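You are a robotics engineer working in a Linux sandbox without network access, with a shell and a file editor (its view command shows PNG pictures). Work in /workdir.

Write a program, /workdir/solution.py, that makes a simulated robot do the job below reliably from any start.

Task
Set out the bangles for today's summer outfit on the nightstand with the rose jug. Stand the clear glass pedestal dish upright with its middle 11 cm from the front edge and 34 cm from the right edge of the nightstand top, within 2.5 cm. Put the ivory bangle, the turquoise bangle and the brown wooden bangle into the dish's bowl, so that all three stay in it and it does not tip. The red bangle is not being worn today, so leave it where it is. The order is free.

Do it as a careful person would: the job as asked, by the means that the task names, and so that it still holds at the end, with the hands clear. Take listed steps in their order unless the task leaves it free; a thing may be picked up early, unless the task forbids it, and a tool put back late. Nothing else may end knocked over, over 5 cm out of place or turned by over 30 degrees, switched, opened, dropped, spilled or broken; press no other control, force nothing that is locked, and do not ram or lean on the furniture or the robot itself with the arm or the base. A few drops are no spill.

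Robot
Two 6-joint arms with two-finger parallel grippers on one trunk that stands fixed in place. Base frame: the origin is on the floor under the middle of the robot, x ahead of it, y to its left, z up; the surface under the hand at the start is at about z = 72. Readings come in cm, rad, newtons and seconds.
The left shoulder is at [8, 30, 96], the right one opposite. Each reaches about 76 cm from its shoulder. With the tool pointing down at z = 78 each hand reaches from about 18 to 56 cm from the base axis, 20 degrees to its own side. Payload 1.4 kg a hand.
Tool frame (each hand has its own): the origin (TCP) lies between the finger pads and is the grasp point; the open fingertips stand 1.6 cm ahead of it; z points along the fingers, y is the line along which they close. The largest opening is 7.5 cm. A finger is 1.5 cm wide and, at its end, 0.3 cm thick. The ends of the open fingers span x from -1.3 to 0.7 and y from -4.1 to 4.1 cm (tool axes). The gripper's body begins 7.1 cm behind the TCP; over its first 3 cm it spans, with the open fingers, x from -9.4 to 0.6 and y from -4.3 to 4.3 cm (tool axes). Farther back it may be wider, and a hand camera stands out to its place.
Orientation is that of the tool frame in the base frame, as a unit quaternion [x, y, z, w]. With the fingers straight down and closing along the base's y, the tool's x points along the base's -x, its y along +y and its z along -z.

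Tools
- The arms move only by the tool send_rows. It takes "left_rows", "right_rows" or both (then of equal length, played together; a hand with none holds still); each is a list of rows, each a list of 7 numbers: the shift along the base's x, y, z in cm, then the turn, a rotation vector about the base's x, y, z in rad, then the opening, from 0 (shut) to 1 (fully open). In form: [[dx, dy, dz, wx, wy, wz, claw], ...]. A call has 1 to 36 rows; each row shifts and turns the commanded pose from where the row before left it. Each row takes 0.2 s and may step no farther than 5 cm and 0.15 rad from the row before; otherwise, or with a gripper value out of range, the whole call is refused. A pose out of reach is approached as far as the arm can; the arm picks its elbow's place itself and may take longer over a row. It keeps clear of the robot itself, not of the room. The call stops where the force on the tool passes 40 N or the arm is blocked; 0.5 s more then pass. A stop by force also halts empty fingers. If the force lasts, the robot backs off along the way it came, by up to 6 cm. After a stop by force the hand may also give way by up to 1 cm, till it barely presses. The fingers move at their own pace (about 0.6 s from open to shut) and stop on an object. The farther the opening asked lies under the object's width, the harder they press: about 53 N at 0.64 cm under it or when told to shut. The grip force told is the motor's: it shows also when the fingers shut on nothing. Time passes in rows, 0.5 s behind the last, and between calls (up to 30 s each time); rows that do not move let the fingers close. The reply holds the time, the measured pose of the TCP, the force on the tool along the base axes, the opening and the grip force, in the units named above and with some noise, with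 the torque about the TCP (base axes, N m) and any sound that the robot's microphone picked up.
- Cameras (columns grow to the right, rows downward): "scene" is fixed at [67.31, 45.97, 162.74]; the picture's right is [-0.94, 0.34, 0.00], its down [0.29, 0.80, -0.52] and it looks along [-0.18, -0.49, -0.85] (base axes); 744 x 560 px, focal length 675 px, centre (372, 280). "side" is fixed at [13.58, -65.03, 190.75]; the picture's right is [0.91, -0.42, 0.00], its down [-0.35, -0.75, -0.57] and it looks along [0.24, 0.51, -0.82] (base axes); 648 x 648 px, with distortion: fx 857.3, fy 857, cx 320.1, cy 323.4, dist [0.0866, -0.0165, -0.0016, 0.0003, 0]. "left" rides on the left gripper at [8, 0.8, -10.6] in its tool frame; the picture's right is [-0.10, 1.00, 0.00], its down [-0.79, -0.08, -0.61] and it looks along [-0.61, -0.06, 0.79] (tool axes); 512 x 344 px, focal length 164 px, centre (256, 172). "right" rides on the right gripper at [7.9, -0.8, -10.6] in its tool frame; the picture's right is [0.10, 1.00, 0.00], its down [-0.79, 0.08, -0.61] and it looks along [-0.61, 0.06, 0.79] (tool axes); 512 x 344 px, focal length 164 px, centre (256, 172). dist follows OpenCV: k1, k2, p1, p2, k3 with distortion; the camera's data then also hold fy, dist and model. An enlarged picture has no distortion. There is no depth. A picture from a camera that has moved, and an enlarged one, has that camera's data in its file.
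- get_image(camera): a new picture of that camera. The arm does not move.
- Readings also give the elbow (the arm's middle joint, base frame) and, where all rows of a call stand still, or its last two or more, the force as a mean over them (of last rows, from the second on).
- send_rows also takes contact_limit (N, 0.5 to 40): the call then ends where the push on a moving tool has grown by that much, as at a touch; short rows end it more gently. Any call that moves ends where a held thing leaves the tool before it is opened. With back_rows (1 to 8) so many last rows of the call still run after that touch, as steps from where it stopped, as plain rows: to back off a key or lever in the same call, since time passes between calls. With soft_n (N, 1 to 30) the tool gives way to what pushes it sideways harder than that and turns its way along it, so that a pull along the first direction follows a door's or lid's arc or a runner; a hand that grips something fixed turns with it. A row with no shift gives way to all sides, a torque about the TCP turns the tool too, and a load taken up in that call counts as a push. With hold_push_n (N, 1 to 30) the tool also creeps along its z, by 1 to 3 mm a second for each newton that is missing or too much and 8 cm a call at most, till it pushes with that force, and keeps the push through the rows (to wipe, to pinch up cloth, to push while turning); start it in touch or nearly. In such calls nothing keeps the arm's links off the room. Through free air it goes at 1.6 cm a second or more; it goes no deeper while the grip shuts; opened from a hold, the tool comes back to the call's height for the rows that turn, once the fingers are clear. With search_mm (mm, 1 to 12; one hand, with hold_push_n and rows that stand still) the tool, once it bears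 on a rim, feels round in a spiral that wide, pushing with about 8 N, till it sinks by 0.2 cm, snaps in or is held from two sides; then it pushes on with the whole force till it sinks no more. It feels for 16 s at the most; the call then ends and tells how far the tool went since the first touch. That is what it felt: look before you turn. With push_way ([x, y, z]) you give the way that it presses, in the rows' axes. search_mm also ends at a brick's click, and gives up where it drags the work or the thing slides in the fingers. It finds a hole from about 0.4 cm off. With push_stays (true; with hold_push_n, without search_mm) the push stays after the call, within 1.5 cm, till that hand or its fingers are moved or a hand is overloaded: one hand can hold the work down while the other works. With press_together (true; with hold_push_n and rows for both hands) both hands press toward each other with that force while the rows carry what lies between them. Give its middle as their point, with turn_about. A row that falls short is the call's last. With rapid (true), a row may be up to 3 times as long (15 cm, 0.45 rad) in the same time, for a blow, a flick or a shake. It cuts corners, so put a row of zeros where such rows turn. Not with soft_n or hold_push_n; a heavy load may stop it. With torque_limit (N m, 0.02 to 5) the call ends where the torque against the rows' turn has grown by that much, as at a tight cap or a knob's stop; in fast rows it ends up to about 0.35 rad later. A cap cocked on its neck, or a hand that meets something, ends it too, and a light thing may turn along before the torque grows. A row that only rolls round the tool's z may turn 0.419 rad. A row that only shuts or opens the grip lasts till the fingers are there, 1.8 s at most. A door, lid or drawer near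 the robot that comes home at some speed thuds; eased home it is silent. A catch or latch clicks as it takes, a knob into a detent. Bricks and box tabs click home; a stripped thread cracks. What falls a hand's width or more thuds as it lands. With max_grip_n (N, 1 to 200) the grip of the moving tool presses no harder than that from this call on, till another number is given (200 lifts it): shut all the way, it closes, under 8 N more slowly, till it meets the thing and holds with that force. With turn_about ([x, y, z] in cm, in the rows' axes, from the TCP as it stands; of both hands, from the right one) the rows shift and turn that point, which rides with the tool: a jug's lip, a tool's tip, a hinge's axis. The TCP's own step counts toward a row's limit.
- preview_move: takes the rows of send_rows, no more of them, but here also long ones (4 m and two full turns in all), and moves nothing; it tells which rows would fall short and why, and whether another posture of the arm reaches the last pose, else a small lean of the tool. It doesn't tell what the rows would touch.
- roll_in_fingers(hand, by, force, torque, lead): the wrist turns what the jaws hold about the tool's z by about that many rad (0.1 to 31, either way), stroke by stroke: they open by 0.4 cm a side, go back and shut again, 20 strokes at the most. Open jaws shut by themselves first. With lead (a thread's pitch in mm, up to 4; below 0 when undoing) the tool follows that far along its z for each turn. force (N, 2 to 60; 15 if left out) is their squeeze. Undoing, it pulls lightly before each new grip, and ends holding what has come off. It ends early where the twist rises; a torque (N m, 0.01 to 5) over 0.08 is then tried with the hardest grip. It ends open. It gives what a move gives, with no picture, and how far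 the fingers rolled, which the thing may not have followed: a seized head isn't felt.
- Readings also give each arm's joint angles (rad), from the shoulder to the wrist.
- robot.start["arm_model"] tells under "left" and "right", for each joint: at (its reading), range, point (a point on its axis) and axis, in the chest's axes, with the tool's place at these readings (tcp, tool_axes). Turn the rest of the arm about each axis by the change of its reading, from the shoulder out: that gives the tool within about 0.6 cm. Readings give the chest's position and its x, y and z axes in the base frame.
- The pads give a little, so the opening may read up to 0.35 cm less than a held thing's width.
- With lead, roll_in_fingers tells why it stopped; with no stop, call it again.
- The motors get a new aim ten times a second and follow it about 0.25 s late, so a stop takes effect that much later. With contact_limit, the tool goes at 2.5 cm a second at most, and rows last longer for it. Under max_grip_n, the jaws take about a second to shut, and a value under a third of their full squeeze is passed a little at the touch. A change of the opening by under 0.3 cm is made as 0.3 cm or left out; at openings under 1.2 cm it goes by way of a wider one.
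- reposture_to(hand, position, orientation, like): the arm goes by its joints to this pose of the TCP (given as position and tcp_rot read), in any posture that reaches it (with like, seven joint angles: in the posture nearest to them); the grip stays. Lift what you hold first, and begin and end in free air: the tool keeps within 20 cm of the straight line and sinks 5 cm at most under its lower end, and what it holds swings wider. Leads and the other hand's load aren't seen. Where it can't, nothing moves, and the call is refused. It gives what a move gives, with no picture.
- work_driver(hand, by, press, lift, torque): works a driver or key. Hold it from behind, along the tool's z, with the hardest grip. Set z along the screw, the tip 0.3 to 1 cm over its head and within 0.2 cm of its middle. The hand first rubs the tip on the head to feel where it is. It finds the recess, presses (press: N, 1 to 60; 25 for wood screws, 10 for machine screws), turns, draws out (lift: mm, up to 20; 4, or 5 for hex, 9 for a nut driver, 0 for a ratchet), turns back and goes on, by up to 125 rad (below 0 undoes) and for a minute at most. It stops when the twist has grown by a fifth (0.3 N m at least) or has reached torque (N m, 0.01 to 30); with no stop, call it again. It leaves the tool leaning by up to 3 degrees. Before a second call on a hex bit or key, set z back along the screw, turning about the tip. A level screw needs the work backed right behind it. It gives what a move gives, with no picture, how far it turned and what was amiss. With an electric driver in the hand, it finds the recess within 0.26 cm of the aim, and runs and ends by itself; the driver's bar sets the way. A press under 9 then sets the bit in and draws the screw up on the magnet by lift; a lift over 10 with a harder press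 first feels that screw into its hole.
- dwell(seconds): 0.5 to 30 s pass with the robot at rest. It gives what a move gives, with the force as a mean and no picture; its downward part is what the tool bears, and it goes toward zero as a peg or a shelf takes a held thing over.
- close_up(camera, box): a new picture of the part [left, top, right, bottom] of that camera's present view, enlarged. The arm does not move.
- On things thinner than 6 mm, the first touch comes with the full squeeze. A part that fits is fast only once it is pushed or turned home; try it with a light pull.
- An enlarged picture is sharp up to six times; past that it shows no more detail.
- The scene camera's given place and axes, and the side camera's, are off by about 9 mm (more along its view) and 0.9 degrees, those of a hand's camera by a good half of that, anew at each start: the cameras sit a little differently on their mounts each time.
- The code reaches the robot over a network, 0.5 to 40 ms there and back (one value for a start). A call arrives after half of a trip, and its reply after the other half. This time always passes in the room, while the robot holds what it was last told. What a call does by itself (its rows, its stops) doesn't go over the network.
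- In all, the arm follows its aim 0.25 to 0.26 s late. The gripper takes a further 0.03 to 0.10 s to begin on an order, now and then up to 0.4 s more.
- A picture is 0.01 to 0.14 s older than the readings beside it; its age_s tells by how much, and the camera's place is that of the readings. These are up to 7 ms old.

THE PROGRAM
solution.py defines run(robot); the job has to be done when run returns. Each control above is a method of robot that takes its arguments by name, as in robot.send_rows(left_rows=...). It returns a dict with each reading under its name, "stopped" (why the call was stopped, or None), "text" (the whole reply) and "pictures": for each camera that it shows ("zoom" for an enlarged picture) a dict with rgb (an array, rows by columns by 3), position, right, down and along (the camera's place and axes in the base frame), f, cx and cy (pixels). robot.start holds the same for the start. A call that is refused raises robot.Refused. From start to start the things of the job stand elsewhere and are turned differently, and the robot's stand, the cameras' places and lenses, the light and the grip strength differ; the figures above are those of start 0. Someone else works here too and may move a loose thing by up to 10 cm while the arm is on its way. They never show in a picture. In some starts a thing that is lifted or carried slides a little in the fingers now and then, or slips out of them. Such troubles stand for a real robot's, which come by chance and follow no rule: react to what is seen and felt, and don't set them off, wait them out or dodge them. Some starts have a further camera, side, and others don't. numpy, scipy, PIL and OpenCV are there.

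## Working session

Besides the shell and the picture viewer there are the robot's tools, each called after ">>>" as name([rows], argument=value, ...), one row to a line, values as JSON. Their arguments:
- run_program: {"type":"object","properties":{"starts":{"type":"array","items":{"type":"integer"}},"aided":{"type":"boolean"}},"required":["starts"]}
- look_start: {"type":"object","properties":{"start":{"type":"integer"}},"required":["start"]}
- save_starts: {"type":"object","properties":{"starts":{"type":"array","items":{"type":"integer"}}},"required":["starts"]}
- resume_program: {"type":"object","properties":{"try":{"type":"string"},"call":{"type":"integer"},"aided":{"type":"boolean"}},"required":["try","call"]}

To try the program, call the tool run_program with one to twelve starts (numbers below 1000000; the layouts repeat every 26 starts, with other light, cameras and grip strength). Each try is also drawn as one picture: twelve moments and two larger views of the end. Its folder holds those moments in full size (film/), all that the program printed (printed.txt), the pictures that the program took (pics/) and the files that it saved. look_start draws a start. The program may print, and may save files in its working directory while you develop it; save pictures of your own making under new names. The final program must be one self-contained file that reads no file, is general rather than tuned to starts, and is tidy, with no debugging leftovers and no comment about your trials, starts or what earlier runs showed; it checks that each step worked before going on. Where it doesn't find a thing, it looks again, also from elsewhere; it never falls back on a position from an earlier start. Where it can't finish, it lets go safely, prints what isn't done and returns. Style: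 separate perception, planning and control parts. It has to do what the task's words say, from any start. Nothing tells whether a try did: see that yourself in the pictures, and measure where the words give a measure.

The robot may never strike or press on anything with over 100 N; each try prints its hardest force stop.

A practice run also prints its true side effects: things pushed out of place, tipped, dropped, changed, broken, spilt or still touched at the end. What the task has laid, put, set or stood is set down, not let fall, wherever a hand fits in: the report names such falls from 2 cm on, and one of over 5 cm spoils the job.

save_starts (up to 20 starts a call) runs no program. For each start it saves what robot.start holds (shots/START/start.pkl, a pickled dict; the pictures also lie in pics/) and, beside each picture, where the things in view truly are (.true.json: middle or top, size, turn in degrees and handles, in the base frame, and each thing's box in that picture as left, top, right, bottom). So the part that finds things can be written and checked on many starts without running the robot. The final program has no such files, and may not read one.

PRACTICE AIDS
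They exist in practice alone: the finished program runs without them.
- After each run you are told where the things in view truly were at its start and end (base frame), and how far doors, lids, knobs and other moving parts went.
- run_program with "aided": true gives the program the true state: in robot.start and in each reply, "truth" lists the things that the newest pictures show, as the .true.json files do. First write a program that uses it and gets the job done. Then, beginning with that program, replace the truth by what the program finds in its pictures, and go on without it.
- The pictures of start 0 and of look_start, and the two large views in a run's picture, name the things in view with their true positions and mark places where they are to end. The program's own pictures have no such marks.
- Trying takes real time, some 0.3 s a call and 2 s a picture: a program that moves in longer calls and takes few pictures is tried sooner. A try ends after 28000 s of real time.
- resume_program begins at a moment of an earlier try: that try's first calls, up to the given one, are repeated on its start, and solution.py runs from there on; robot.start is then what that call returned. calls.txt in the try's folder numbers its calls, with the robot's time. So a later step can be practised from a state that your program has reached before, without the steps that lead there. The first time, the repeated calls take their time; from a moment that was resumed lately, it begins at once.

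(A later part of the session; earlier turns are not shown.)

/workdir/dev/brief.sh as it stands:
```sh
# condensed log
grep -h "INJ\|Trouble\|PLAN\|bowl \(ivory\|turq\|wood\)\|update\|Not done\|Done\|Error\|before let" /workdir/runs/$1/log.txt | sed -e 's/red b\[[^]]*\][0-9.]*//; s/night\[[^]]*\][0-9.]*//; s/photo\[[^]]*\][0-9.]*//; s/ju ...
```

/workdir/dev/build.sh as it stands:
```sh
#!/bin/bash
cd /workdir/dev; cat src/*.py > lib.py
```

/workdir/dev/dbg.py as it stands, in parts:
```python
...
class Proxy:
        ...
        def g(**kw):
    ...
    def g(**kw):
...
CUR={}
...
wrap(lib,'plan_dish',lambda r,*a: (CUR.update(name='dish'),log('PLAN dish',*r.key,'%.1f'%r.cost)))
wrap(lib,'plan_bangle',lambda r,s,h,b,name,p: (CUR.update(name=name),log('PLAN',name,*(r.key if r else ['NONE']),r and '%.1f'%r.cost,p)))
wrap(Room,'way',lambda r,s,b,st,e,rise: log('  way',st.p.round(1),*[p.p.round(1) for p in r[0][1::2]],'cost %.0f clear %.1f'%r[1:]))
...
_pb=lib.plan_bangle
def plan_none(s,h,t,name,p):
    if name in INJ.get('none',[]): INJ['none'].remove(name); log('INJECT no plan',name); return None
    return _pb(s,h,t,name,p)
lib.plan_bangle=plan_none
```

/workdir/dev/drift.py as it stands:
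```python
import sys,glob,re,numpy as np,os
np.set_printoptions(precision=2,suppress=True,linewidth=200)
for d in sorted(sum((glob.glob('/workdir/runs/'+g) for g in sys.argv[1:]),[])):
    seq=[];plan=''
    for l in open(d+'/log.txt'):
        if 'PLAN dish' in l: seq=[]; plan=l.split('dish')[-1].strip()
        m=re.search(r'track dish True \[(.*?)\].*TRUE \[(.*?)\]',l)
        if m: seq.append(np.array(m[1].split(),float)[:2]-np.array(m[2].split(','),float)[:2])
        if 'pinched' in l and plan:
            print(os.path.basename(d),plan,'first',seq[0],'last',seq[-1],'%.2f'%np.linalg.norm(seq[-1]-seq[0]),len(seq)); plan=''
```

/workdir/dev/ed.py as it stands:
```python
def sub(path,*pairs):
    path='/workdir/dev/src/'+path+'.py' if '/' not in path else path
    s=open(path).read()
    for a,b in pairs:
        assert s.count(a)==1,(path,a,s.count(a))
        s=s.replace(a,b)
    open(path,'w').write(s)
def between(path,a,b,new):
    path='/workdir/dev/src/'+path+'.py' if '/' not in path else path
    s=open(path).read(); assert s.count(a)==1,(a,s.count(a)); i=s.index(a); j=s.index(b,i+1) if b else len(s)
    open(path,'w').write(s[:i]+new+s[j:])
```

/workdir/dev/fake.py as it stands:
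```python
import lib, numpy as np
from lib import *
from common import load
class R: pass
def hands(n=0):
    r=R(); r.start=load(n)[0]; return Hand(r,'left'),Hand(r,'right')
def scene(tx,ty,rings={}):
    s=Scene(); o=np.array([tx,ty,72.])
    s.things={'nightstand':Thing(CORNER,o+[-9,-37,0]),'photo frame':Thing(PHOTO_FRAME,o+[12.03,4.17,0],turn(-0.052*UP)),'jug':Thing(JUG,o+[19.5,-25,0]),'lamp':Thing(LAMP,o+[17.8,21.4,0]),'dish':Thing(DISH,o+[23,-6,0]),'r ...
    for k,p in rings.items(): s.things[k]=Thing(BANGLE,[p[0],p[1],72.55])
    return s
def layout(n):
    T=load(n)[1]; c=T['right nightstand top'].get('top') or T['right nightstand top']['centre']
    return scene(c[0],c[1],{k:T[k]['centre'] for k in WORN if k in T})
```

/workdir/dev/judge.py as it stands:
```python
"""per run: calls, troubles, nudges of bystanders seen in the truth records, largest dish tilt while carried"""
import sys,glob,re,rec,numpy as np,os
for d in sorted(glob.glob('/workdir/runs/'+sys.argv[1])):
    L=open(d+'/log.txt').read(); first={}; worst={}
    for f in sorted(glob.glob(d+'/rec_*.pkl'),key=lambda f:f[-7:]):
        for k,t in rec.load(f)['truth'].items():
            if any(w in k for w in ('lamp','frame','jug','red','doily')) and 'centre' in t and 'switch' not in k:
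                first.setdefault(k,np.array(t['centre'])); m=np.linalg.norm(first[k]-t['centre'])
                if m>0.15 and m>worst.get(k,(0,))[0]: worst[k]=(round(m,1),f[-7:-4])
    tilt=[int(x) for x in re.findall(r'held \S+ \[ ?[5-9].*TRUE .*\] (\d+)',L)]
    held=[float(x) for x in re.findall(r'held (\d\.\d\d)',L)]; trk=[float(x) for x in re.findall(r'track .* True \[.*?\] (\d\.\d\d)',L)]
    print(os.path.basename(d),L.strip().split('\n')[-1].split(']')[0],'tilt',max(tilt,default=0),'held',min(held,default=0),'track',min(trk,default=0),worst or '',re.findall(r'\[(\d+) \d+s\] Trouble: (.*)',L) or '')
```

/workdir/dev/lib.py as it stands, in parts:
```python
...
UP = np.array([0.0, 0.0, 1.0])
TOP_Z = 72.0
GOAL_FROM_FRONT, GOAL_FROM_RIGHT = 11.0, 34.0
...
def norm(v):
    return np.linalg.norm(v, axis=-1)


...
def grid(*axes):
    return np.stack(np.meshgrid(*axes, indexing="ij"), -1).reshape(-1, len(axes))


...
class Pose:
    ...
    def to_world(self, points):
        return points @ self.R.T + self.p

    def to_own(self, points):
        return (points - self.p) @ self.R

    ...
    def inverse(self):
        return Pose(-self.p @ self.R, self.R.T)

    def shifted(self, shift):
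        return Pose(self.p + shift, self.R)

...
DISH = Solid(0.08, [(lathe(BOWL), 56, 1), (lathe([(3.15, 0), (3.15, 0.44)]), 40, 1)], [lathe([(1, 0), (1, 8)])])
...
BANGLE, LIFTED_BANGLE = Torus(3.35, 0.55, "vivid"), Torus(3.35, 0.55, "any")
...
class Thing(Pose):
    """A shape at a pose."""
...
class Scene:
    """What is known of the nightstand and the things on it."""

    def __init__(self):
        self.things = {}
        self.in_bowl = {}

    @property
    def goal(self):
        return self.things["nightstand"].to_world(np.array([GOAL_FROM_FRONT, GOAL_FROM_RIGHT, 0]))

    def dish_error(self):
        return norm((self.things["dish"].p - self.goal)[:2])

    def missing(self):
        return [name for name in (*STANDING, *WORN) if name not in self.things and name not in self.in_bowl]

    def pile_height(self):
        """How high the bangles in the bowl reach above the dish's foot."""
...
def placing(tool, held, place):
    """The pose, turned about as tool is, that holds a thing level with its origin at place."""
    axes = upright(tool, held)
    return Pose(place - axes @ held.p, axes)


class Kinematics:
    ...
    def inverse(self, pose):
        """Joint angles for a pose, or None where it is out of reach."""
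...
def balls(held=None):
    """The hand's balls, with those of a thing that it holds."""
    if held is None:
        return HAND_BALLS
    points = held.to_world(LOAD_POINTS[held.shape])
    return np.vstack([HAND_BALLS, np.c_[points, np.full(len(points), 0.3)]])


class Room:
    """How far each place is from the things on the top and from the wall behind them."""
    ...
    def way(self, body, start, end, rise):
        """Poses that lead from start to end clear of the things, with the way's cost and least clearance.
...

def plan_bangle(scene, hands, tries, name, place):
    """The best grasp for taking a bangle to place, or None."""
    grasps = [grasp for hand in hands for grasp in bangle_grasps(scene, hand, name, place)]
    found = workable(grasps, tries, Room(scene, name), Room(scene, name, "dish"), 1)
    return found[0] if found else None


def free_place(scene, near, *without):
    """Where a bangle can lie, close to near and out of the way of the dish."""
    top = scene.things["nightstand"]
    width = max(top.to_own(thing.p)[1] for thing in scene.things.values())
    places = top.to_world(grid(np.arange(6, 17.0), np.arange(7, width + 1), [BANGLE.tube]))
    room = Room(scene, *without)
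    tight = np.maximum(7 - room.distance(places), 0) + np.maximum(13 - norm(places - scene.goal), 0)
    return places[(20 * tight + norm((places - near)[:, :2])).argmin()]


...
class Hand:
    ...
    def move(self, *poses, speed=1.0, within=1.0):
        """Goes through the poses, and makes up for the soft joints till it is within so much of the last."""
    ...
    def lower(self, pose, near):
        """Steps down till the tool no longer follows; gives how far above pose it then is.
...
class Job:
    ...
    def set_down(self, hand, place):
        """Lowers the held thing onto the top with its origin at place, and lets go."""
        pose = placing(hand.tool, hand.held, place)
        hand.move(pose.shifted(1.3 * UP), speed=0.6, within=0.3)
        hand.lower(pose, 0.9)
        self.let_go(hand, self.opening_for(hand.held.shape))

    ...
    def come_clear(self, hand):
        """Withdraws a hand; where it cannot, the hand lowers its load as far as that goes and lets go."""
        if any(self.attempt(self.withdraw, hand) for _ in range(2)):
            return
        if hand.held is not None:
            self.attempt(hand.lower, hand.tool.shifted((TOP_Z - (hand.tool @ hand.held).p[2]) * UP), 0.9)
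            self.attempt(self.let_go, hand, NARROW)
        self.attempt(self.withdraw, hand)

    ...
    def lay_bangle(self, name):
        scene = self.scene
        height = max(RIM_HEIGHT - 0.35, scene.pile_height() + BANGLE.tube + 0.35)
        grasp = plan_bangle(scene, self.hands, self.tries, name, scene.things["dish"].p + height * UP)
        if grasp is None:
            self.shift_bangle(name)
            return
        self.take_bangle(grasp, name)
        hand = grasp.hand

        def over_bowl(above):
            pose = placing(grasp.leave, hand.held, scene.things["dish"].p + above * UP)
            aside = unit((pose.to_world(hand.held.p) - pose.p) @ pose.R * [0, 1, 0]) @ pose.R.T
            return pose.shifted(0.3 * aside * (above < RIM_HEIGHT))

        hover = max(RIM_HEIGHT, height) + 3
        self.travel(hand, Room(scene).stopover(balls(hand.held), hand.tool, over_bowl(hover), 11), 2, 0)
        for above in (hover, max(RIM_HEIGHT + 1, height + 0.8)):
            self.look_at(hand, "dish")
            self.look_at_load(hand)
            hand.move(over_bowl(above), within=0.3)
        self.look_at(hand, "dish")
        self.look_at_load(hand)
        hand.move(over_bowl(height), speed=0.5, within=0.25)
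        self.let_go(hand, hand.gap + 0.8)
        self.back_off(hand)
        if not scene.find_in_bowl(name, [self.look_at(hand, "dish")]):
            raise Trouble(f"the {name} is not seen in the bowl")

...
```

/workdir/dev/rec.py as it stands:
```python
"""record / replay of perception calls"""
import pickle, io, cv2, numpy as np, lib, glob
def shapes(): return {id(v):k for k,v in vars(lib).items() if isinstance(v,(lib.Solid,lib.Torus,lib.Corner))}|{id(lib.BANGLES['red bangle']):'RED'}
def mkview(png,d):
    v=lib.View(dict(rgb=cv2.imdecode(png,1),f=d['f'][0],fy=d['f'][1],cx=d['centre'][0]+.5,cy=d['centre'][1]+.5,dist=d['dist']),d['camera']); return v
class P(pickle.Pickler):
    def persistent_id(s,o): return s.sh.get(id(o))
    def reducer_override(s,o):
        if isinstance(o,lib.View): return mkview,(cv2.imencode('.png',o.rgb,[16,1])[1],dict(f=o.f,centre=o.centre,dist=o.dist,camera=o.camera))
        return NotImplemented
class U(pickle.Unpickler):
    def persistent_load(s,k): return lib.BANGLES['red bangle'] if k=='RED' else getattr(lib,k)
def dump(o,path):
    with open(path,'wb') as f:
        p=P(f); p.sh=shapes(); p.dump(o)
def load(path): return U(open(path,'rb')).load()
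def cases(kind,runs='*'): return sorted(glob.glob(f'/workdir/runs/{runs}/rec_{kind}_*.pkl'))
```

>>> run_program(starts=[3,20,116,46,15,21], aided=true)

```text
start 3: the program ran to its end; ended at 277 s after 262 calls; force stops 0; side effects: none; picture: runs/025_start3/film.png
truly, at the start (base frame, cm): glass pedestal dish middle [68.0, -6.5, 78.4], turned -90.0 degrees; right nightstand top top [45.0, -0.5, 72.0], turned -90.0 degrees; ivory bangle middle [42.7, -15.8, 72.5], turned -48.0 degrees; glass compote top [68.0, -6.5, 80.9], turned -90.0 degrees; turquoise bangle middle [39.3, 9.5, 72.5], turned 91.0 degrees; wooden bangle middle [42.5, 19.4, 72.5], turned -96.0 degrees; red bangle middle [42.0, -28.0, 72.6], turned -90.0 degrees; dried petal ball middle [64.5, -25.5, 84.8], turned -90.0 degrees; right bedside lamp middle [62.8, 20.9, 89.4], turned -90.0 degrees; lace doily middle [60.5, -25.5, 72.0], its own corners [[55.0, -15.2, 72.1], [50.2, -31.0, 72.1], [70.8, -31.0, 72.1], [70.9, -20.0, 72.1]], 100% lying open; rose jug middle [65.1, -27.1, 79.0], turned -70.0 degrees; white octagonal photo frame middle [61.6, 3.4, 81.5], turned -93.0 degrees; right lamp switch middle [69.2, 16.4, 77.1], turned to 12.0 degrees (shut -12.0, open 12.0); right felt-lined drawer middle [53.3, -0.5, 64.1], slid to 0.0 (shut 0.0, open 27.0)
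truly, at the end (base frame, cm): glass pedestal dish middle [47.4, -2.9, 78.4], turned -71.0 degrees; right nightstand top top [45.0, -0.5, 72.0], turned -90.0 degrees; ivory bangle middle [47.3, -2.9, 83.1], turned -36.0 degrees; glass compote top [47.4, -2.9, 80.9], turned -71.0 degrees; turquoise bangle middle [47.7, -3.0, 84.1], turned 72.0 degrees; wooden bangle middle [47.2, -2.6, 85.1], turned -107.0 degrees; red bangle middle [42.0, -28.0, 72.6], turned -90.0 degrees; dried petal ball middle [64.5, -25.5, 84.8], turned -90.0 degrees; right bedside lamp middle [62.8, 20.9, 89.4], turned -90.0 degrees; white octagonal photo frame middle [61.6, 3.4, 81.5], turned -93.0 degrees; rose jug middle [65.1, -27.1, 79.0], turned -70.0 degrees; lace doily middle [60.5, -25.5, 72.0], its own corners [[55.0, -15.2, 72.1], [50.2, -31.0, 72.1], [70.8, -31.0, 72.1], [70.9, -20.0, 72.1]], 100% lying open; right lamp switch middle [69.2, 16.4, 77.1], turned to 12.0 degrees (shut -12.0, open 12.0)
truly, parts that move: right lamp switch turns from -12 (shut) to 12 (open) degrees: 12 at the start, 12 to 12 on the way, 12 at the end; right felt-lined drawer slides from 0 (shut) to 270 (open) mm: 0 at the start, 0 to 0 on the way, 0 at the end; right pull-out tray slides from 0 (shut) to 260 (open) mm: 0 at the start, 0 to 0 on the way, 0 at the end; upper right bedside drawer slides from 0 (shut) to 300 (open) mm: 0 at the start, 0 to 0 on the way, 0 at the end
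Done.

start 20: the program ran to its end; ended at 294 s after 278 calls; force stops 0; side effects: none; picture: runs/025_start20/film.png
truly, at the start (base frame, cm): glass pedestal dish middle [73.0, -11.5, 78.4], turned -90.0 degrees; right nightstand top top [50.0, -5.5, 72.0], turned -90.0 degrees; ivory bangle middle [44.1, -21.5, 72.5], turned 84.0 degrees; glass compote top [73.0, -11.5, 80.9], turned -90.0 degrees; turquoise bangle middle [45.8, 7.7, 72.5], turned -103.0 degrees; wooden bangle middle [47.4, 24.2, 72.5], turned -2.0 degrees; red bangle middle [47.0, -33.0, 72.6], turned -90.0 degrees; dried petal ball middle [69.5, -30.5, 84.8], turned -90.0 degrees; lace doily middle [65.5, -30.5, 72.0], its own corners [[60.0, -20.2, 72.1], [55.2, -36.0, 72.1], [75.8, -36.0, 72.1], [75.9, -25.0, 72.1]], 100% lying open; rose jug middle [70.1, -32.1, 79.0], turned -70.0 degrees; right bedside lamp middle [67.8, 15.9, 89.4], turned -90.0 degrees; white octagonal photo frame middle [66.6, -1.6, 81.5], turned -93.0 degrees; right felt-lined drawer middle [58.3, -5.5, 64.1], slid to 0.0 (shut 0.0, open 27.0); right lamp switch middle [74.2, 11.4, 77.1], turned to 12.0 degrees (shut -12.0, open 12.0)
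truly, at the end (base frame, cm): glass pedestal dish middle [52.5, -8.1, 78.4], turned -67.0 degrees; right nightstand top top [50.0, -5.5, 72.0], turned -90.0 degrees; ivory bangle middle [52.5, -8.2, 83.1], turned 74.0 degrees; glass compote top [52.5, -8.1, 80.9], turned -67.0 degrees; turquoise bangle middle [52.8, -8.3, 84.1], turned -120.0 degrees; wooden bangle middle [52.1, -7.6, 85.0], turned -28.0 degrees; red bangle middle [47.0, -33.0, 72.6], turned -90.0 degrees; dried petal ball middle [69.5, -30.5, 84.8], turned -90.0 degrees; right bedside lamp middle [67.8, 15.9, 89.4], turned -90.0 degrees; white octagonal photo frame middle [66.6, -1.6, 81.5], turned -93.0 degrees; rose jug middle [70.1, -32.1, 79.0], turned -70.0 degrees; lace doily middle [65.5, -30.5, 72.0], its own corners [[60.0, -20.2, 72.1], [55.2, -36.0, 72.1], [75.8, -36.0, 72.1], [75.9, -25.0, 72.1]], 100% lying open
truly, parts that move: right felt-lined drawer slides from 0 (shut) to 270 (open) mm: 0 at the start, 0 to 0 on the way, 0 at the end; right lamp switch turns from -12 (shut) to 12 (open) degrees: 12 at the start, 12 to 12 on the way, 12 at the end; right pull-out tray slides from 0 (shut) to 260 (open) mm: 0 at the start, 0 to 0 on the way, 0 at the end; upper right bedside drawer slides from 0 (shut) to 300 (open) mm: 0 at the start, 0 to 0 on the way, 0 at the end
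Done.

start 116: the program ran to its end; ended at 403 s after 379 calls; force stops 0; side effects: none; picture: runs/025_start116/film.png
truly, at the start (base frame, cm): glass pedestal dish middle [68.0, -1.5, 78.4], turned -90.0 degrees; right nightstand top top [45.0, 4.5, 72.0], turned -90.0 degrees; ivory bangle middle [39.0, -10.4, 72.5], turned 166.0 degrees; glass compote top [68.0, -1.5, 80.9], turned -90.0 degrees; turquoise bangle middle [46.0, 14.0, 72.5], turned 149.0 degrees; wooden bangle middle [46.2, 26.7, 72.5], turned -42.0 degrees; red bangle middle [42.0, -23.0, 72.6], turned -90.0 degrees; dried petal ball middle [64.5, -20.5, 84.8], turned -90.0 degrees; lace doily middle [60.5, -20.5, 72.0], its own corners [[55.0, -10.2, 72.1], [50.2, -26.0, 72.1], [70.8, -26.0, 72.1], [70.9, -15.0, 72.1]], 100% lying open; rose jug middle [65.1, -22.1, 79.0], turned -70.0 degrees; right bedside lamp middle [62.8, 25.9, 89.4], turned -90.0 degrees; white octagonal photo frame middle [61.6, 8.4, 81.5], turned -93.0 degrees; right lamp switch middle [69.2, 21.4, 77.1], turned to 12.0 degrees (shut -12.0, open 12.0); right felt-lined drawer middle [53.3, 4.5, 64.1], slid to 0.0 (shut 0.0, open 27.0)
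truly, at the end (base frame, cm): glass pedestal dish middle [47.5, 2.0, 78.4], turned -75.0 degrees; right nightstand top top [45.0, 4.5, 72.0], turned -90.0 degrees; ivory bangle middle [47.4, 2.1, 84.1], turned 170.0 degrees; glass compote top [47.5, 2.0, 80.9], turned -75.0 degrees; turquoise bangle middle [47.4, 1.8, 83.1], turned 115.0 degrees; wooden bangle middle [47.5, 1.8, 85.1], turned -68.0 degrees; red bangle middle [42.0, -23.0, 72.6], turned -90.0 degrees; dried petal ball middle [64.5, -20.5, 84.8], turned -90.0 degrees; right bedside lamp middle [62.8, 25.9, 89.4], turned -90.0 degrees; white octagonal photo frame middle [61.5, 8.4, 81.5], turned -93.0 degrees; rose jug middle [65.1, -22.1, 79.0], turned -70.0 degrees; lace doily middle [60.5, -20.5, 72.0], its own corners [[55.0, -10.2, 72.1], [50.2, -26.0, 72.1], [70.8, -26.0, 72.1], [70.9, -15.0, 72.1]], 100% lying open; right lamp switch middle [69.2, 21.4, 77.1], turned to 12.0 degrees (shut -12.0, open 12.0); right felt-lined drawer middle [53.3, 4.5, 64.1], slid to 0.0 (shut 0.0, open 27.0)
truly, parts that move: right lamp switch turns from -12 (shut) to 12 (open) degrees: 12 at the start, 12 to 12 on the way, 12 at the end; right felt-lined drawer slides from 0 (shut) to 270 (open) mm: 0 at the start, 0 to 0 on the way, 0 at the end; right pull-out tray slides from 0 (shut) to 260 (open) mm: 0 at the start, 0 to 0 on the way, 0 at the end; upper right bedside drawer slides from 0 (shut) to 300 (open) mm: 0 at the start, 0 to 0 on the way, 0 at the end
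Trouble: the dish is not where it was
Trouble: the left hand has no clear way
Done.

start 46: the program ran to its end; ended at 339 s after 323 calls; force stops 0; side effects: none; picture: runs/025_start46/film.png
truly, at the start (base frame, cm): glass pedestal dish middle [73.0, -11.5, 78.4], turned -90.0 degrees; right nightstand top top [50.0, -5.5, 72.0], turned -90.0 degrees; ivory bangle middle [44.1, -21.5, 72.5], turned 84.0 degrees; glass compote top [73.0, -11.5, 80.9], turned -90.0 degrees; turquoise bangle middle [45.8, 7.7, 72.5], turned -103.0 degrees; wooden bangle middle [47.4, 24.2, 72.5], turned -2.0 degrees; red bangle middle [47.0, -33.0, 72.6], turned -90.0 degrees; dried petal ball middle [69.5, -30.5, 84.8], turned -90.0 degrees; lace doily middle [65.5, -30.5, 72.0], its own corners [[60.0, -20.2, 72.1], [55.2, -36.0, 72.1], [75.8, -36.0, 72.1], [75.9, -25.0, 72.1]], 100% lying open; rose jug middle [70.1, -32.1, 79.0], turned -70.0 degrees; right bedside lamp middle [67.8, 15.9, 89.4], turned -90.0 degrees; white octagonal photo frame middle [66.6, -1.6, 81.5], turned -93.0 degrees; right felt-lined drawer middle [58.3, -5.5, 64.1], slid to 0.0 (shut 0.0, open 27.0); right lamp switch middle [74.2, 11.4, 77.1], turned to 12.0 degrees (shut -12.0, open 12.0)
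truly, at the end (base frame, cm): glass pedestal dish middle [52.6, -8.1, 78.4], turned -83.0 degrees; right nightstand top top [50.0, -5.5, 72.0], turned -90.0 degrees; ivory bangle middle [52.7, -8.1, 83.1], turned 79.0 degrees; glass compote top [52.6, -8.1, 80.9], turned -83.0 degrees; turquoise bangle middle [52.6, -8.2, 84.1], turned -120.0 degrees; wooden bangle middle [52.5, -8.1, 85.1], turned -31.0 degrees; red bangle middle [47.0, -33.0, 72.6], turned -90.0 degrees; right bedside lamp middle [67.8, 15.9, 89.4], turned -90.0 degrees; dried petal ball middle [69.5, -30.5, 84.8], turned -90.0 degrees; white octagonal photo frame middle [66.6, -1.6, 81.5], turned -93.0 degrees; rose jug middle [70.1, -32.1, 79.0], turned -70.0 degrees; lace doily middle [65.5, -30.5, 72.0], its own corners [[60.0, -20.2, 72.1], [55.2, -36.0, 72.1], [75.8, -36.0, 72.1], [75.9, -25.0, 72.1]], 100% lying open
truly, parts that move: right felt-lined drawer slides from 0 (shut) to 270 (open) mm: 0 at the start, 0 to 0 on the way, 0 at the end; right lamp switch turns from -12 (shut) to 12 (open) degrees: 12 at the start, 12 to 12 on the way, 12 at the end; right pull-out tray slides from 0 (shut) to 260 (open) mm: 0 at the start, 0 to 0 on the way, 0 at the end; upper right bedside drawer slides from 0 (shut) to 300 (open) mm: 0 at the start, 0 to 0 on the way, 0 at the end
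Done.

start 15: the program ran to its end; ended at 274 s after 259 calls; force stops 0; side effects: none; picture: runs/025_start15/film.png
truly, at the start (base frame, cm): glass pedestal dish middle [63.0, -11.5, 78.4], turned -90.0 degrees; right nightstand top top [40.0, -5.5, 72.0], turned -90.0 degrees; ivory bangle middle [34.1, -23.1, 72.5], turned -92.0 degrees; glass compote top [63.0, -11.5, 80.9], turned -90.0 degrees; turquoise bangle middle [35.5, 9.4, 72.5], turned 90.0 degrees; wooden bangle middle [38.2, 23.2, 72.5], turned 56.0 degrees; red bangle middle [37.0, -33.0, 72.6], turned -90.0 degrees; dried petal ball middle [59.5, -30.5, 84.8], turned -90.0 degrees; rose jug middle [60.1, -32.1, 79.0], turned -70.0 degrees; lace doily middle [55.5, -30.5, 72.0], its own corners [[50.0, -20.2, 72.1], [45.2, -36.0, 72.1], [65.8, -36.0, 72.1], [65.9, -25.0, 72.1]], 100% lying open; right bedside lamp middle [57.8, 15.9, 89.4], turned -90.0 degrees; right lamp switch middle [64.2, 11.4, 77.1], turned to 12.0 degrees (shut -12.0, open 12.0); white octagonal photo frame middle [56.6, -1.6, 81.5], turned -93.0 degrees; right felt-lined drawer middle [48.3, -5.5, 64.1], slid to 0.0 (shut 0.0, open 27.0)
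truly, at the end (base frame, cm): glass pedestal dish middle [42.6, -8.1, 78.4], turned -67.0 degrees; right nightstand top top [40.0, -5.5, 72.0], turned -90.0 degrees; ivory bangle middle [42.7, -8.0, 83.1], turned -97.0 degrees; glass compote top [42.6, -8.1, 80.9], turned -67.0 degrees; turquoise bangle middle [42.1, -8.0, 84.0], turned 80.0 degrees; wooden bangle middle [42.3, -7.8, 85.1], turned 22.0 degrees; red bangle middle [37.0, -33.0, 72.6], turned -90.0 degrees; dried petal ball middle [59.5, -30.5, 84.8], turned -90.0 degrees; right bedside lamp middle [57.8, 15.9, 89.4], turned -90.0 degrees; rose jug middle [60.1, -32.1, 79.0], turned -70.0 degrees; white octagonal photo frame middle [56.6, -1.6, 81.5], turned -93.0 degrees; lace doily middle [55.5, -30.5, 72.0], its own corners [[50.0, -20.2, 72.1], [45.2, -36.0, 72.1], [65.8, -36.0, 72.1], [65.9, -25.0, 72.1]], 100% lying open; right lamp switch middle [64.2, 11.4, 77.1], turned to 12.0 degrees (shut -12.0, open 12.0); right felt-lined drawer middle [48.3, -5.5, 64.1], slid to 0.0 (shut 0.0, open 27.0)
truly, parts that move: right lamp switch turns from -12 (shut) to 12 (open) degrees: 12 at the start, 12 to 12 on the way, 12 at the end; right felt-lined drawer slides from 0 (shut) to 270 (open) mm: 0 at the start, 0 to 0 on the way, 0 at the end; right pull-out tray slides from 0 (shut) to 260 (open) mm: 0 at the start, 0 to 0 on the way, 0 at the end; upper right bedside drawer slides from 0 (shut) to 300 (open) mm: 0 at the start, 0 to 0 on the way, 0 at the end
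Done.

start 21: the program ran to its end; ended at 277 s after 265 calls; force stops 0; side effects: none; picture: runs/025_start21/film.png
truly, at the start (base frame, cm): glass pedestal dish middle [68.0, -11.5, 78.4], turned -90.0 degrees; right nightstand top top [45.0, -5.5, 72.0], turned -90.0 degrees; ivory bangle middle [42.1, -20.1, 72.5], turned -166.0 degrees; glass compote top [68.0, -11.5, 80.9], turned -90.0 degrees; turquoise bangle middle [40.8, 4.0, 72.5], turned 146.0 degrees; wooden bangle middle [43.9, 17.9, 72.5], turned 135.0 degrees; red bangle middle [42.0, -33.0, 72.6], turned -90.0 degrees; dried petal ball middle [64.5, -30.5, 84.8], turned -90.0 degrees; lace doily middle [60.5, -30.5, 72.0], its own corners [[55.0, -20.2, 72.1], [50.2, -36.0, 72.1], [70.8, -36.0, 72.1], [70.9, -25.0, 72.1]], 100% lying open; rose jug middle [65.1, -32.1, 79.0], turned -70.0 degrees; right bedside lamp middle [62.8, 15.9, 89.4], turned -90.0 degrees; white octagonal photo frame middle [61.6, -1.6, 81.5], turned -93.0 degrees; right felt-lined drawer middle [53.3, -5.5, 64.1], slid to 0.0 (shut 0.0, open 27.0); right pull-out tray middle [57.8, -5.5, 58.3], slid to 0.0 (shut 0.0, open 26.0)
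truly, at the end (base frame, cm): glass pedestal dish middle [47.2, -8.1, 78.4], turned -77.0 degrees; right nightstand top top [45.0, -5.5, 72.0], turned -90.0 degrees; ivory bangle middle [47.2, -8.0, 83.1], turned -151.0 degrees; glass compote top [47.2, -8.1, 80.9], turned -77.0 degrees; turquoise bangle middle [47.2, -8.6, 84.1], turned 129.0 degrees; wooden bangle middle [47.1, -8.1, 85.1], turned 114.0 degrees; red bangle middle [42.0, -33.0, 72.6], turned -90.0 degrees; dried petal ball middle [64.5, -30.5, 84.8], turned -90.0 degrees; right bedside lamp middle [62.8, 15.9, 89.4], turned -90.0 degrees; rose jug middle [65.1, -32.1, 79.0], turned -70.0 degrees; white octagonal photo frame middle [61.6, -1.6, 81.5], turned -93.0 degrees; lace doily middle [60.5, -30.5, 72.0], its own corners [[55.0, -20.2, 72.1], [50.2, -36.0, 72.1], [70.8, -36.0, 72.1], [70.9, -25.0, 72.1]], 100% lying open; right felt-lined drawer middle [53.3, -5.5, 64.1], slid to 0.0 (shut 0.0, open 27.0)
truly, parts that move: right felt-lined drawer slides from 0 (shut) to 270 (open) mm: 0 at the start, 0 to 0 on the way, 0 at the end; right pull-out tray slides from 0 (shut) to 260 (open) mm: 0 at the start, 0 to 0 on the way, 0 at the end; upper right bedside drawer slides from 0 (shut) to 300 (open) mm: 0 at the start, 0 to 0 on the way, 0 at the end
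Done.
```

```bash
cd /workdir/dev; python judge.py '025_*'; python drift.py '025_*'; ./brief.sh 025_start116 | cut -c1-170; grep -n -B14 "no clear way" ../runs/025_start116/log.txt | cut -c1-220
```

```text
025_start116 [379 403s tilt 3 held 0.48 track 0.49  [('34', 'the dish is not where it was'), ('247', 'the left hand has no clear way')]
025_start15 [259 273s tilt 3 held 0.47 track 0.55  
025_start20 [278 294s tilt 3 held 0.36 track 0.55  
025_start21 [265 277s tilt 4 held 0.51 track 0.47  
025_start3 [262 277s tilt 2 held 0.43 track 0.44  
025_start46 [323 339s tilt 3 held 0.38 track 0.34  
025_start116 right 0.8 0.6 1.0 3.1 first [0.24 0.13] last [0.24 0.13] 0.00 6
025_start15 right 0.8 0.85 1.0 4.6 first [ 0.   -0.14] last [ 0.   -0.14] 0.00 6
025_start20 right 0.8 0.85 1.0 4.5 first [-0.21 -0.18] last [-0.21 -0.18] 0.00 6
025_start21 right 0.6 0.6 1.0 2.9 first [-0.37  0.12] last [-0.37  0.12] 0.00 6
025_start3 right 0.8 0.85 1.0 5.5 first [-0.29 -0.09] last [-0.29 -0.09] 0.00 6
025_start46 right 0.8 0.85 1.0 4.6 first [-0.19 -0.14] last [-0.19 -0.14] 0.00 8
[0 0s] INJ {'none': ['ivory', 'wooden']}
[25 22s] update 9 views; woode[46.6 26.9]0.78 turqu[46.3 14.2]0.86 ivory[ 39.2 -10.1]0.91 dish[68.2 -1.4]0.51 bowl [] missing [] dish_err 21.17
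[25 22s] PLAN dish dish right 0.8 0.85 1.0 6.8
[34 61s] Trouble: the dish is not where it was
[45 73s] update 4 views; woode[46.6 26.9]0.78 turqu[46.3 14.2]0.87 ivory[ 39.2 -10.1]0.90 dish[67. 1.4]0.44 bowl [] missing [] dish_err 19.79
[45 73s] PLAN dish dish right 0.8 0.6 1.0 3.1
[104 128s] before let go [47.54 2.1 72.06] tilt 0.9 TRUE [47.2, 1.9, 78.5] 2
[117 141s] update 4 views; woode[46.6 26.9]0.79 turqu[46.3 14.2]0.86 ivory[ 39.2 -10.1]0.91 dish[47.7 2.2]0.70 bowl [] missing [] dish_err 0.53
[117 141s] INJECT no plan ivory
[117 141s] PLAN ivory ivory right 0.3 0.0 -1.0 11.0 [ 42.19 -10.07 72.19]
[152 177s] before let go [ 42.2 -10.08 72.5 ] tilt 0.3 TRUE [41.9, -10.4, 72.5] 0
[166 192s] update 4 views; woode[46.6 26.9]0.79 turqu[46.3 14.2]0.87 dish[47.7 2.2]0.69 ivory[ 42.1 -10.1]0.91 bowl [] missing [] dish_err 0.53
[166 192s] PLAN turquoise turquoise left 0.42 0.4 1.0 14.0 [47.71 2.17 84.39]
[205 228s] before let go [47.5 1.84 84.22] tilt 0.4 TRUE [47.3, 1.7, 84.2] 1
[210 232s] bowl turquoise True (([-0.14, -0.16, 11.04]), 6) TRUE [47.4, 1.8, 83.1] 5
[221 244s] update 4 views; woode[46.6 26.9]0.77 dish[47.7 2.2]0.75 ivory[ 42.1 -10.1]0.91 bowl ['turquoise'] missing [] dish_err 0.53
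[221 244s] INJECT no plan wooden
[221 244s] PLAN wooden wooden left 0.3 -0.8 -1.0 12.2 [47.32 14.9 72.18]
[247 271s] Trouble: the left hand has no clear way
[254 280s] before let go [44.37 24.96 72.66] tilt 0.4 TRUE [44.1, 24.7, 72.6] 1
[267 294s] update 4 views; dish[47.7 2.2]0.75 ivory[ 42.1 -10.1]0.91 woode[44.5 24.9]0.79 bowl ['turquoise'] missing [] dish_err 0.53
[267 294s] PLAN ivory ivory right 0.42 0.0 -1.0 11.8 [47.71 2.17 84.61]
[308 334s] before let go [47.42 2.48 84.59] tilt 0.3 TRUE [47.3, 2.1, 84.6] 1
[313 338s] bowl ivory True (([-0.08, 0.19, 12.12]), 6) TRUE [47.4, 2.1, 84.1] 5
[324 348s] update 4 views; dish[47.7 2.2]0.79 woode[44.4 24.9]0.76 bowl ['turquoise', 'ivory'] missing [] dish_err 0.53
[324 348s] PLAN wooden wooden left 0.42 0.0 1.0 10.1 [47.72 2.16 85.68]
[363 387s] before let go [47.71 1.99 85.53] tilt 0.4 TRUE [47.5, 1.7, 85.4] 1
[368 392s] bowl wooden True (([ 0.01, -0.08, 13.07]), 5) TRUE [47.5, 1.8, 85.1] 5
[379 403s] update 4 views; dish[47.7 2.1]0.80 bowl ['turquoise', 'ivory', 'wooden'] missing [] dish_err 0.52
[379 403s] Done.
112-[221 244s] update 4 views; woode[46.6 26.9]0.77 red b[ 42.1 -22.7]0.86 night[ 36.1 -32. ]0.73 photo[57.3  8.8]0.66 jug[ 64.7 -20.3]0.54 lamp[63.1 26. ]0.51 dish[47.7  2.2]0.75 ivory[ 42.1 -10.1]0.91 bowl ['turquoise 
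113-[221 244s] INJECT no plan wooden bangle
114-[221 244s] PLAN wooden bangle wooden bangle left 0.3 -0.8 -1.0 12.2 [47.32 14.9  72.18]
115-[224 252s]   way [34.9 23.  99.7] [39.5 23.5 90. ] [43.7 25.2 81.8] cost 21 clear 3.8
116-[226 254s]   locate tool [43.73 25.19 82.25] err [0.2  0.11 0.08] [ 1.  -0.8  2.2] gap 3.59
117-[227 254s] track wooden bangle True [46.57 26.94 72.66] 0.62 cam [ 0.12 -0.25  0.2 ] [ 1.   0.3 -0.2] TRUE [46.2, 26.7, 72.5] 0
118-[229 257s]   locate tool [43.77 25.31 77.93] err [0.23 0.21 0.19] [ 1.1 -0.6  2. ] gap 3.59
119-[230 257s] track wooden bangle True [46.57 26.94 72.66] 0.69 cam [0.05 0.14 0.08] [-0.   0.1 -0.3] TRUE [46.2, 26.7, 72.5] 0
120-[232 258s]   locate tool [43.75 25.16 75.41] err [0.24 0.27 0.23] [ 1.  -0.5  1.7] gap 3.59
121-[233 258s] track wooden bangle True [46.57 26.94 72.66] 0.69 cam [0.04 0.1  0.04] [-0.1  0.2 -0.2] TRUE [46.2, 26.7, 72.5] 0
122-[242 265s] lower -0.08 tool [43.59 25.2  73.71] err [0.24 0.26 0.17] [ 0.9 -0.5  1.8] gap 3.59 off [-0.09  0.02 -0.08] TRUE [46.2, 26.7, 72.5] 0
123-[247 271s] held 0.58 [0.01 3.27 1.15] d [0.08 0.   0.04] lean 0.6 TRUE [46.3, 26.7, 75.0] 0
124-[247 271s] pinched tool [43.94 25.07 76.25] err [0.24 0.26 0.17] [ 0.9 -0.5  1.8] gap 0.97 TRUE [46.3, 26.7, 75.0] 0
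125-[247 271s]   way [43.9 25.1 76.3] [45.6 17.3 76.3] [45.9 11.9 76.3] cost 144 clear -1.2
126:[247 271s] Trouble: the left hand has no clear way
```

```bash
cd /workdir/dev && python - <<'E'
import rec,glob,numpy as np
np.set_printoptions(precision=2,suppress=True,linewidth=200)
for d in sorted(glob.glob('/workdir/runs/02[35]_*')):
    r=rec.load(sorted(glob.glob(d+'/rec_update_*.pkl'))[-1]); s=r['args'][0]; T=r['truth']['right nightstand top']; c=np.array(T.get('top') or T['centre'])
    print(d[14:],s.things['nightstand'].p-c-[-9,-37,0],'goal',s.goal-c-[2,-3,0],'z',np.array([t.p[2] for t in s.things.values()]))
E
```

```text
023_start108 [ 0.31 -0.17 -0.27] goal [-0.01 -0.07 -0.27] z [72.72 71.73 72.03 71.97 72.12 71.98]
023_start109 [-0.44  0.07 -0.62] goal [-0.32  0.02 -0.62] z [72.72 71.38 72.12 71.93 72.12 72.03]
023_start110 [-0.35  0.11 -0.48] goal [-0.18  0.05 -0.48] z [72.7  71.52 72.08 72.06 72.15 71.98]
023_start111 [ 0.1   0.31 -0.37] goal [ 0.11  0.31 -0.37] z [72.69 71.63 72.1  72.02 72.15 72.02]
023_start112 [ 1.    0.23 -0.33] goal [ 0.59  0.36 -0.33] z [72.75 71.67 71.97 72.04 72.05 71.91]
023_start113 [-0.58  0.04 -0.52] goal [-0.58  0.04 -0.53] z [72.69 71.48 72.16 71.95 72.06 71.97]
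023_start114 [ 0.17 -0.24 -0.53] goal [ 0.03 -0.19 -0.54] z [72.7  71.47 72.03 71.94 72.08 71.93]
023_start115 [-0.32  0.24 -0.37] goal [-0.18  0.2  -0.37] z [72.66 71.63 72.19 71.99 72.07 71.99]
025_start116 [ 0.09  0.46 -0.36] goal [ 0.25  0.4  -0.36] z [72.68 71.64 71.96 71.97 72.12 71.94]
025_start15 [-0.03  0.09 -0.32] goal [ 0.02  0.07 -0.32] z [72.74 71.68 72.01 72.02 72.11 71.96]
025_start20 [-0.19 -0.2  -0.6 ] goal [-0.22 -0.19 -0.61] z [72.74 71.4  72.03 71.92 72.03 71.95]
025_start21 [-0.53  0.19 -0.32] goal [-0.53  0.19 -0.32] z [72.77 71.68 72.01 72.01 72.12 71.94]
025_start3 [-0.25  0.   -0.47] goal [-0.27  0.01 -0.48] z [72.7  71.53 72.01 72.   72.08 71.96]
025_start46 [-0.44 -0.09 -0.62] goal [-0.37 -0.11 -0.63] z [72.7  71.38 72.11 71.96 72.12 71.96]
```

```bash
cd /workdir/dev && python - <<'E'
from ed import *
sub('e_survey',('''    @property
    def goal(self):
        return self.things["nightstand"].to_world(np.array([GOAL_FROM_FRONT, GOAL_FROM_RIGHT, 0]))
''','''    def on_top(self, offsets):
        """The places on the top that lie so far from its front and its right edge."""
        top = self.things["nightstand"]
        return offsets @ top.R[:, :2].T + [*top.p[:2], TOP_Z]

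    @property
    def goal(self):
        return self.on_top(np.array([GOAL_FROM_FRONT, GOAL_FROM_RIGHT]))
'''))
sub('f_kin',('''def plan_bangle(scene, hands, tries, name, place):
    """The best grasp for taking a bangle to place, or None."""
''','''def plan_bangle(scene, hands, tries, name, place, *within):
    """The best grasp for taking a bangle to place, which may lie within a thing; None if there is none."""
'''),('Room(scene, name, "dish"), 1)','Room(scene, name, *within), 1)'),
('''    top = scene.things["nightstand"]
    width = max(top.to_own(thing.p)[1] for thing in scene.things.values())
    places = top.to_world(grid(np.arange(6, 17.0), np.arange(7, width + 1), [BANGLE.tube]))
''','''    width = max(scene.things["nightstand"].to_own(thing.p)[1] for thing in scene.things.values())
    places = scene.on_top(grid(np.arange(6, 17.0), np.arange(7, width + 1))) + BANGLE.tube * UP
'''),
('np.maximum(13 - norm(places - scene.goal), 0)','np.maximum(14 - norm(places - scene.goal), 0)'))
sub('h_hand',('scene.things["dish"].p + height * UP)\n','scene.things["dish"].p + height * UP, "dish")\n'),
('''        hand.move(pose.shifted(1.3 * UP), speed=0.6, within=0.3)
        hand.lower(pose, 0.9)
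''','''        hand.move(pose.shifted(1.0 * UP), speed=0.6, within=0.3)
        hand.lower(pose, 0.6)
'''),('[2]) * UP), 0.9)','[2]) * UP), 0.6)'))
sub('/workdir/dev/dbg.py',("lambda r,s,h,b,name,p: (CUR","lambda r,s,h,b,name,p,*w: (CUR"),("def plan_none(s,h,t,name,p):","def plan_none(s,h,t,name,p,*w):"),("return _pb(s,h,t,name,p)","return _pb(s,h,t,name,p,*w)"))
E
./build.sh && python -c "import lib, dbg" && awk 'length>120' lib.py; cat > p6.py <<'E'
# relay: for rings on the far sides, is there a plan to a free place, a clear way, and a plan on from there
from fake import *
H=hands(); n='ivory bangle'
for tx,ty in ((50,-5.5),(45,4.5),(40,4.5)):
    row=[]
    for dx,dy in ((1,22),(-3,30),(5,33),(-4,12),(7,-25),(3,-18),(0,0)):
        s=scene(tx,ty); p=np.array([tx+dx,ty+dy,72.55]); s.things[n]=Thing(BANGLE,p); home=s.things['dish']
        if dy: s.things['dish']=Thing(DISH,s.goal)
        q=free_place(s,(p+s.goal)/2,n); g=plan_bangle(s,H,Counter(),n,q)
        if g is None: row.append('NONE %s'%(q[:2]-[tx,ty])); continue
        held=g.take.inverse()@s.things.pop(n); held=Thing(LIFTED_BANGLE,held.p,held.R)
        c=Room(s).way(balls(held),g.take.shifted(2.5*UP),placing(g.leave,held,q+3*UP),8)[2]
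        s.things['dish']=Thing(DISH,s.goal); s.things[n]=Thing(BANGLE,q); g2=plan_bangle(s,H,Counter(),n,s.goal+14*UP,'dish')
        row.append('%s>%s %.1f %s'%(g.key[1][0],g2.key[1][0] if g2 else '?',c,q[:2]-[tx,ty]))
    print(tx,ty,' | '.join(row))
E
python p6.py; echo '{"142": {"none": ["ivory bangle","wooden bangle"]}, "72": {"none": ["wooden bangle","turquoise bangle"]}, "117": {"dishdrop":[3]}, "118": {"drop":{"turquoise bangle":0.5}}}' > inject.json
```

```text
50 -5.5 l>r 3.8 [ 1. 11.] | l>r 3.4 [-1. 13.] | l>r 3.8 [ 3. 15.] | l>r 3.9 [-1. 11.] | r>r 2.5 [  4. -17.] | r>r 3.1 [  2. -17.] | l>r 6.9 [ 1. 11.]
45 4.5 l>l 4.2 [ 1. 11.] | l>l 3.7 [-1. 13.] | l>l 3.9 [ 3. 15.] | l>l 3.5 [-1. 11.] | r>r 2.4 [  4. -17.] | r>r 3.0 [  2. -17.] | l>l 7.3 [ 1. 11.]
40 4.5 l>l 3.9 [ 1. 11.] | l>l 3.7 [-1. 13.] | l>l 3.9 [ 3. 15.] | l>l 4.1 [-1. 11.] | r>r 2.6 [  4. -17.] | r>r 2.9 [  3. -17.] | l>l 7.4 [ 1. 11.]
```

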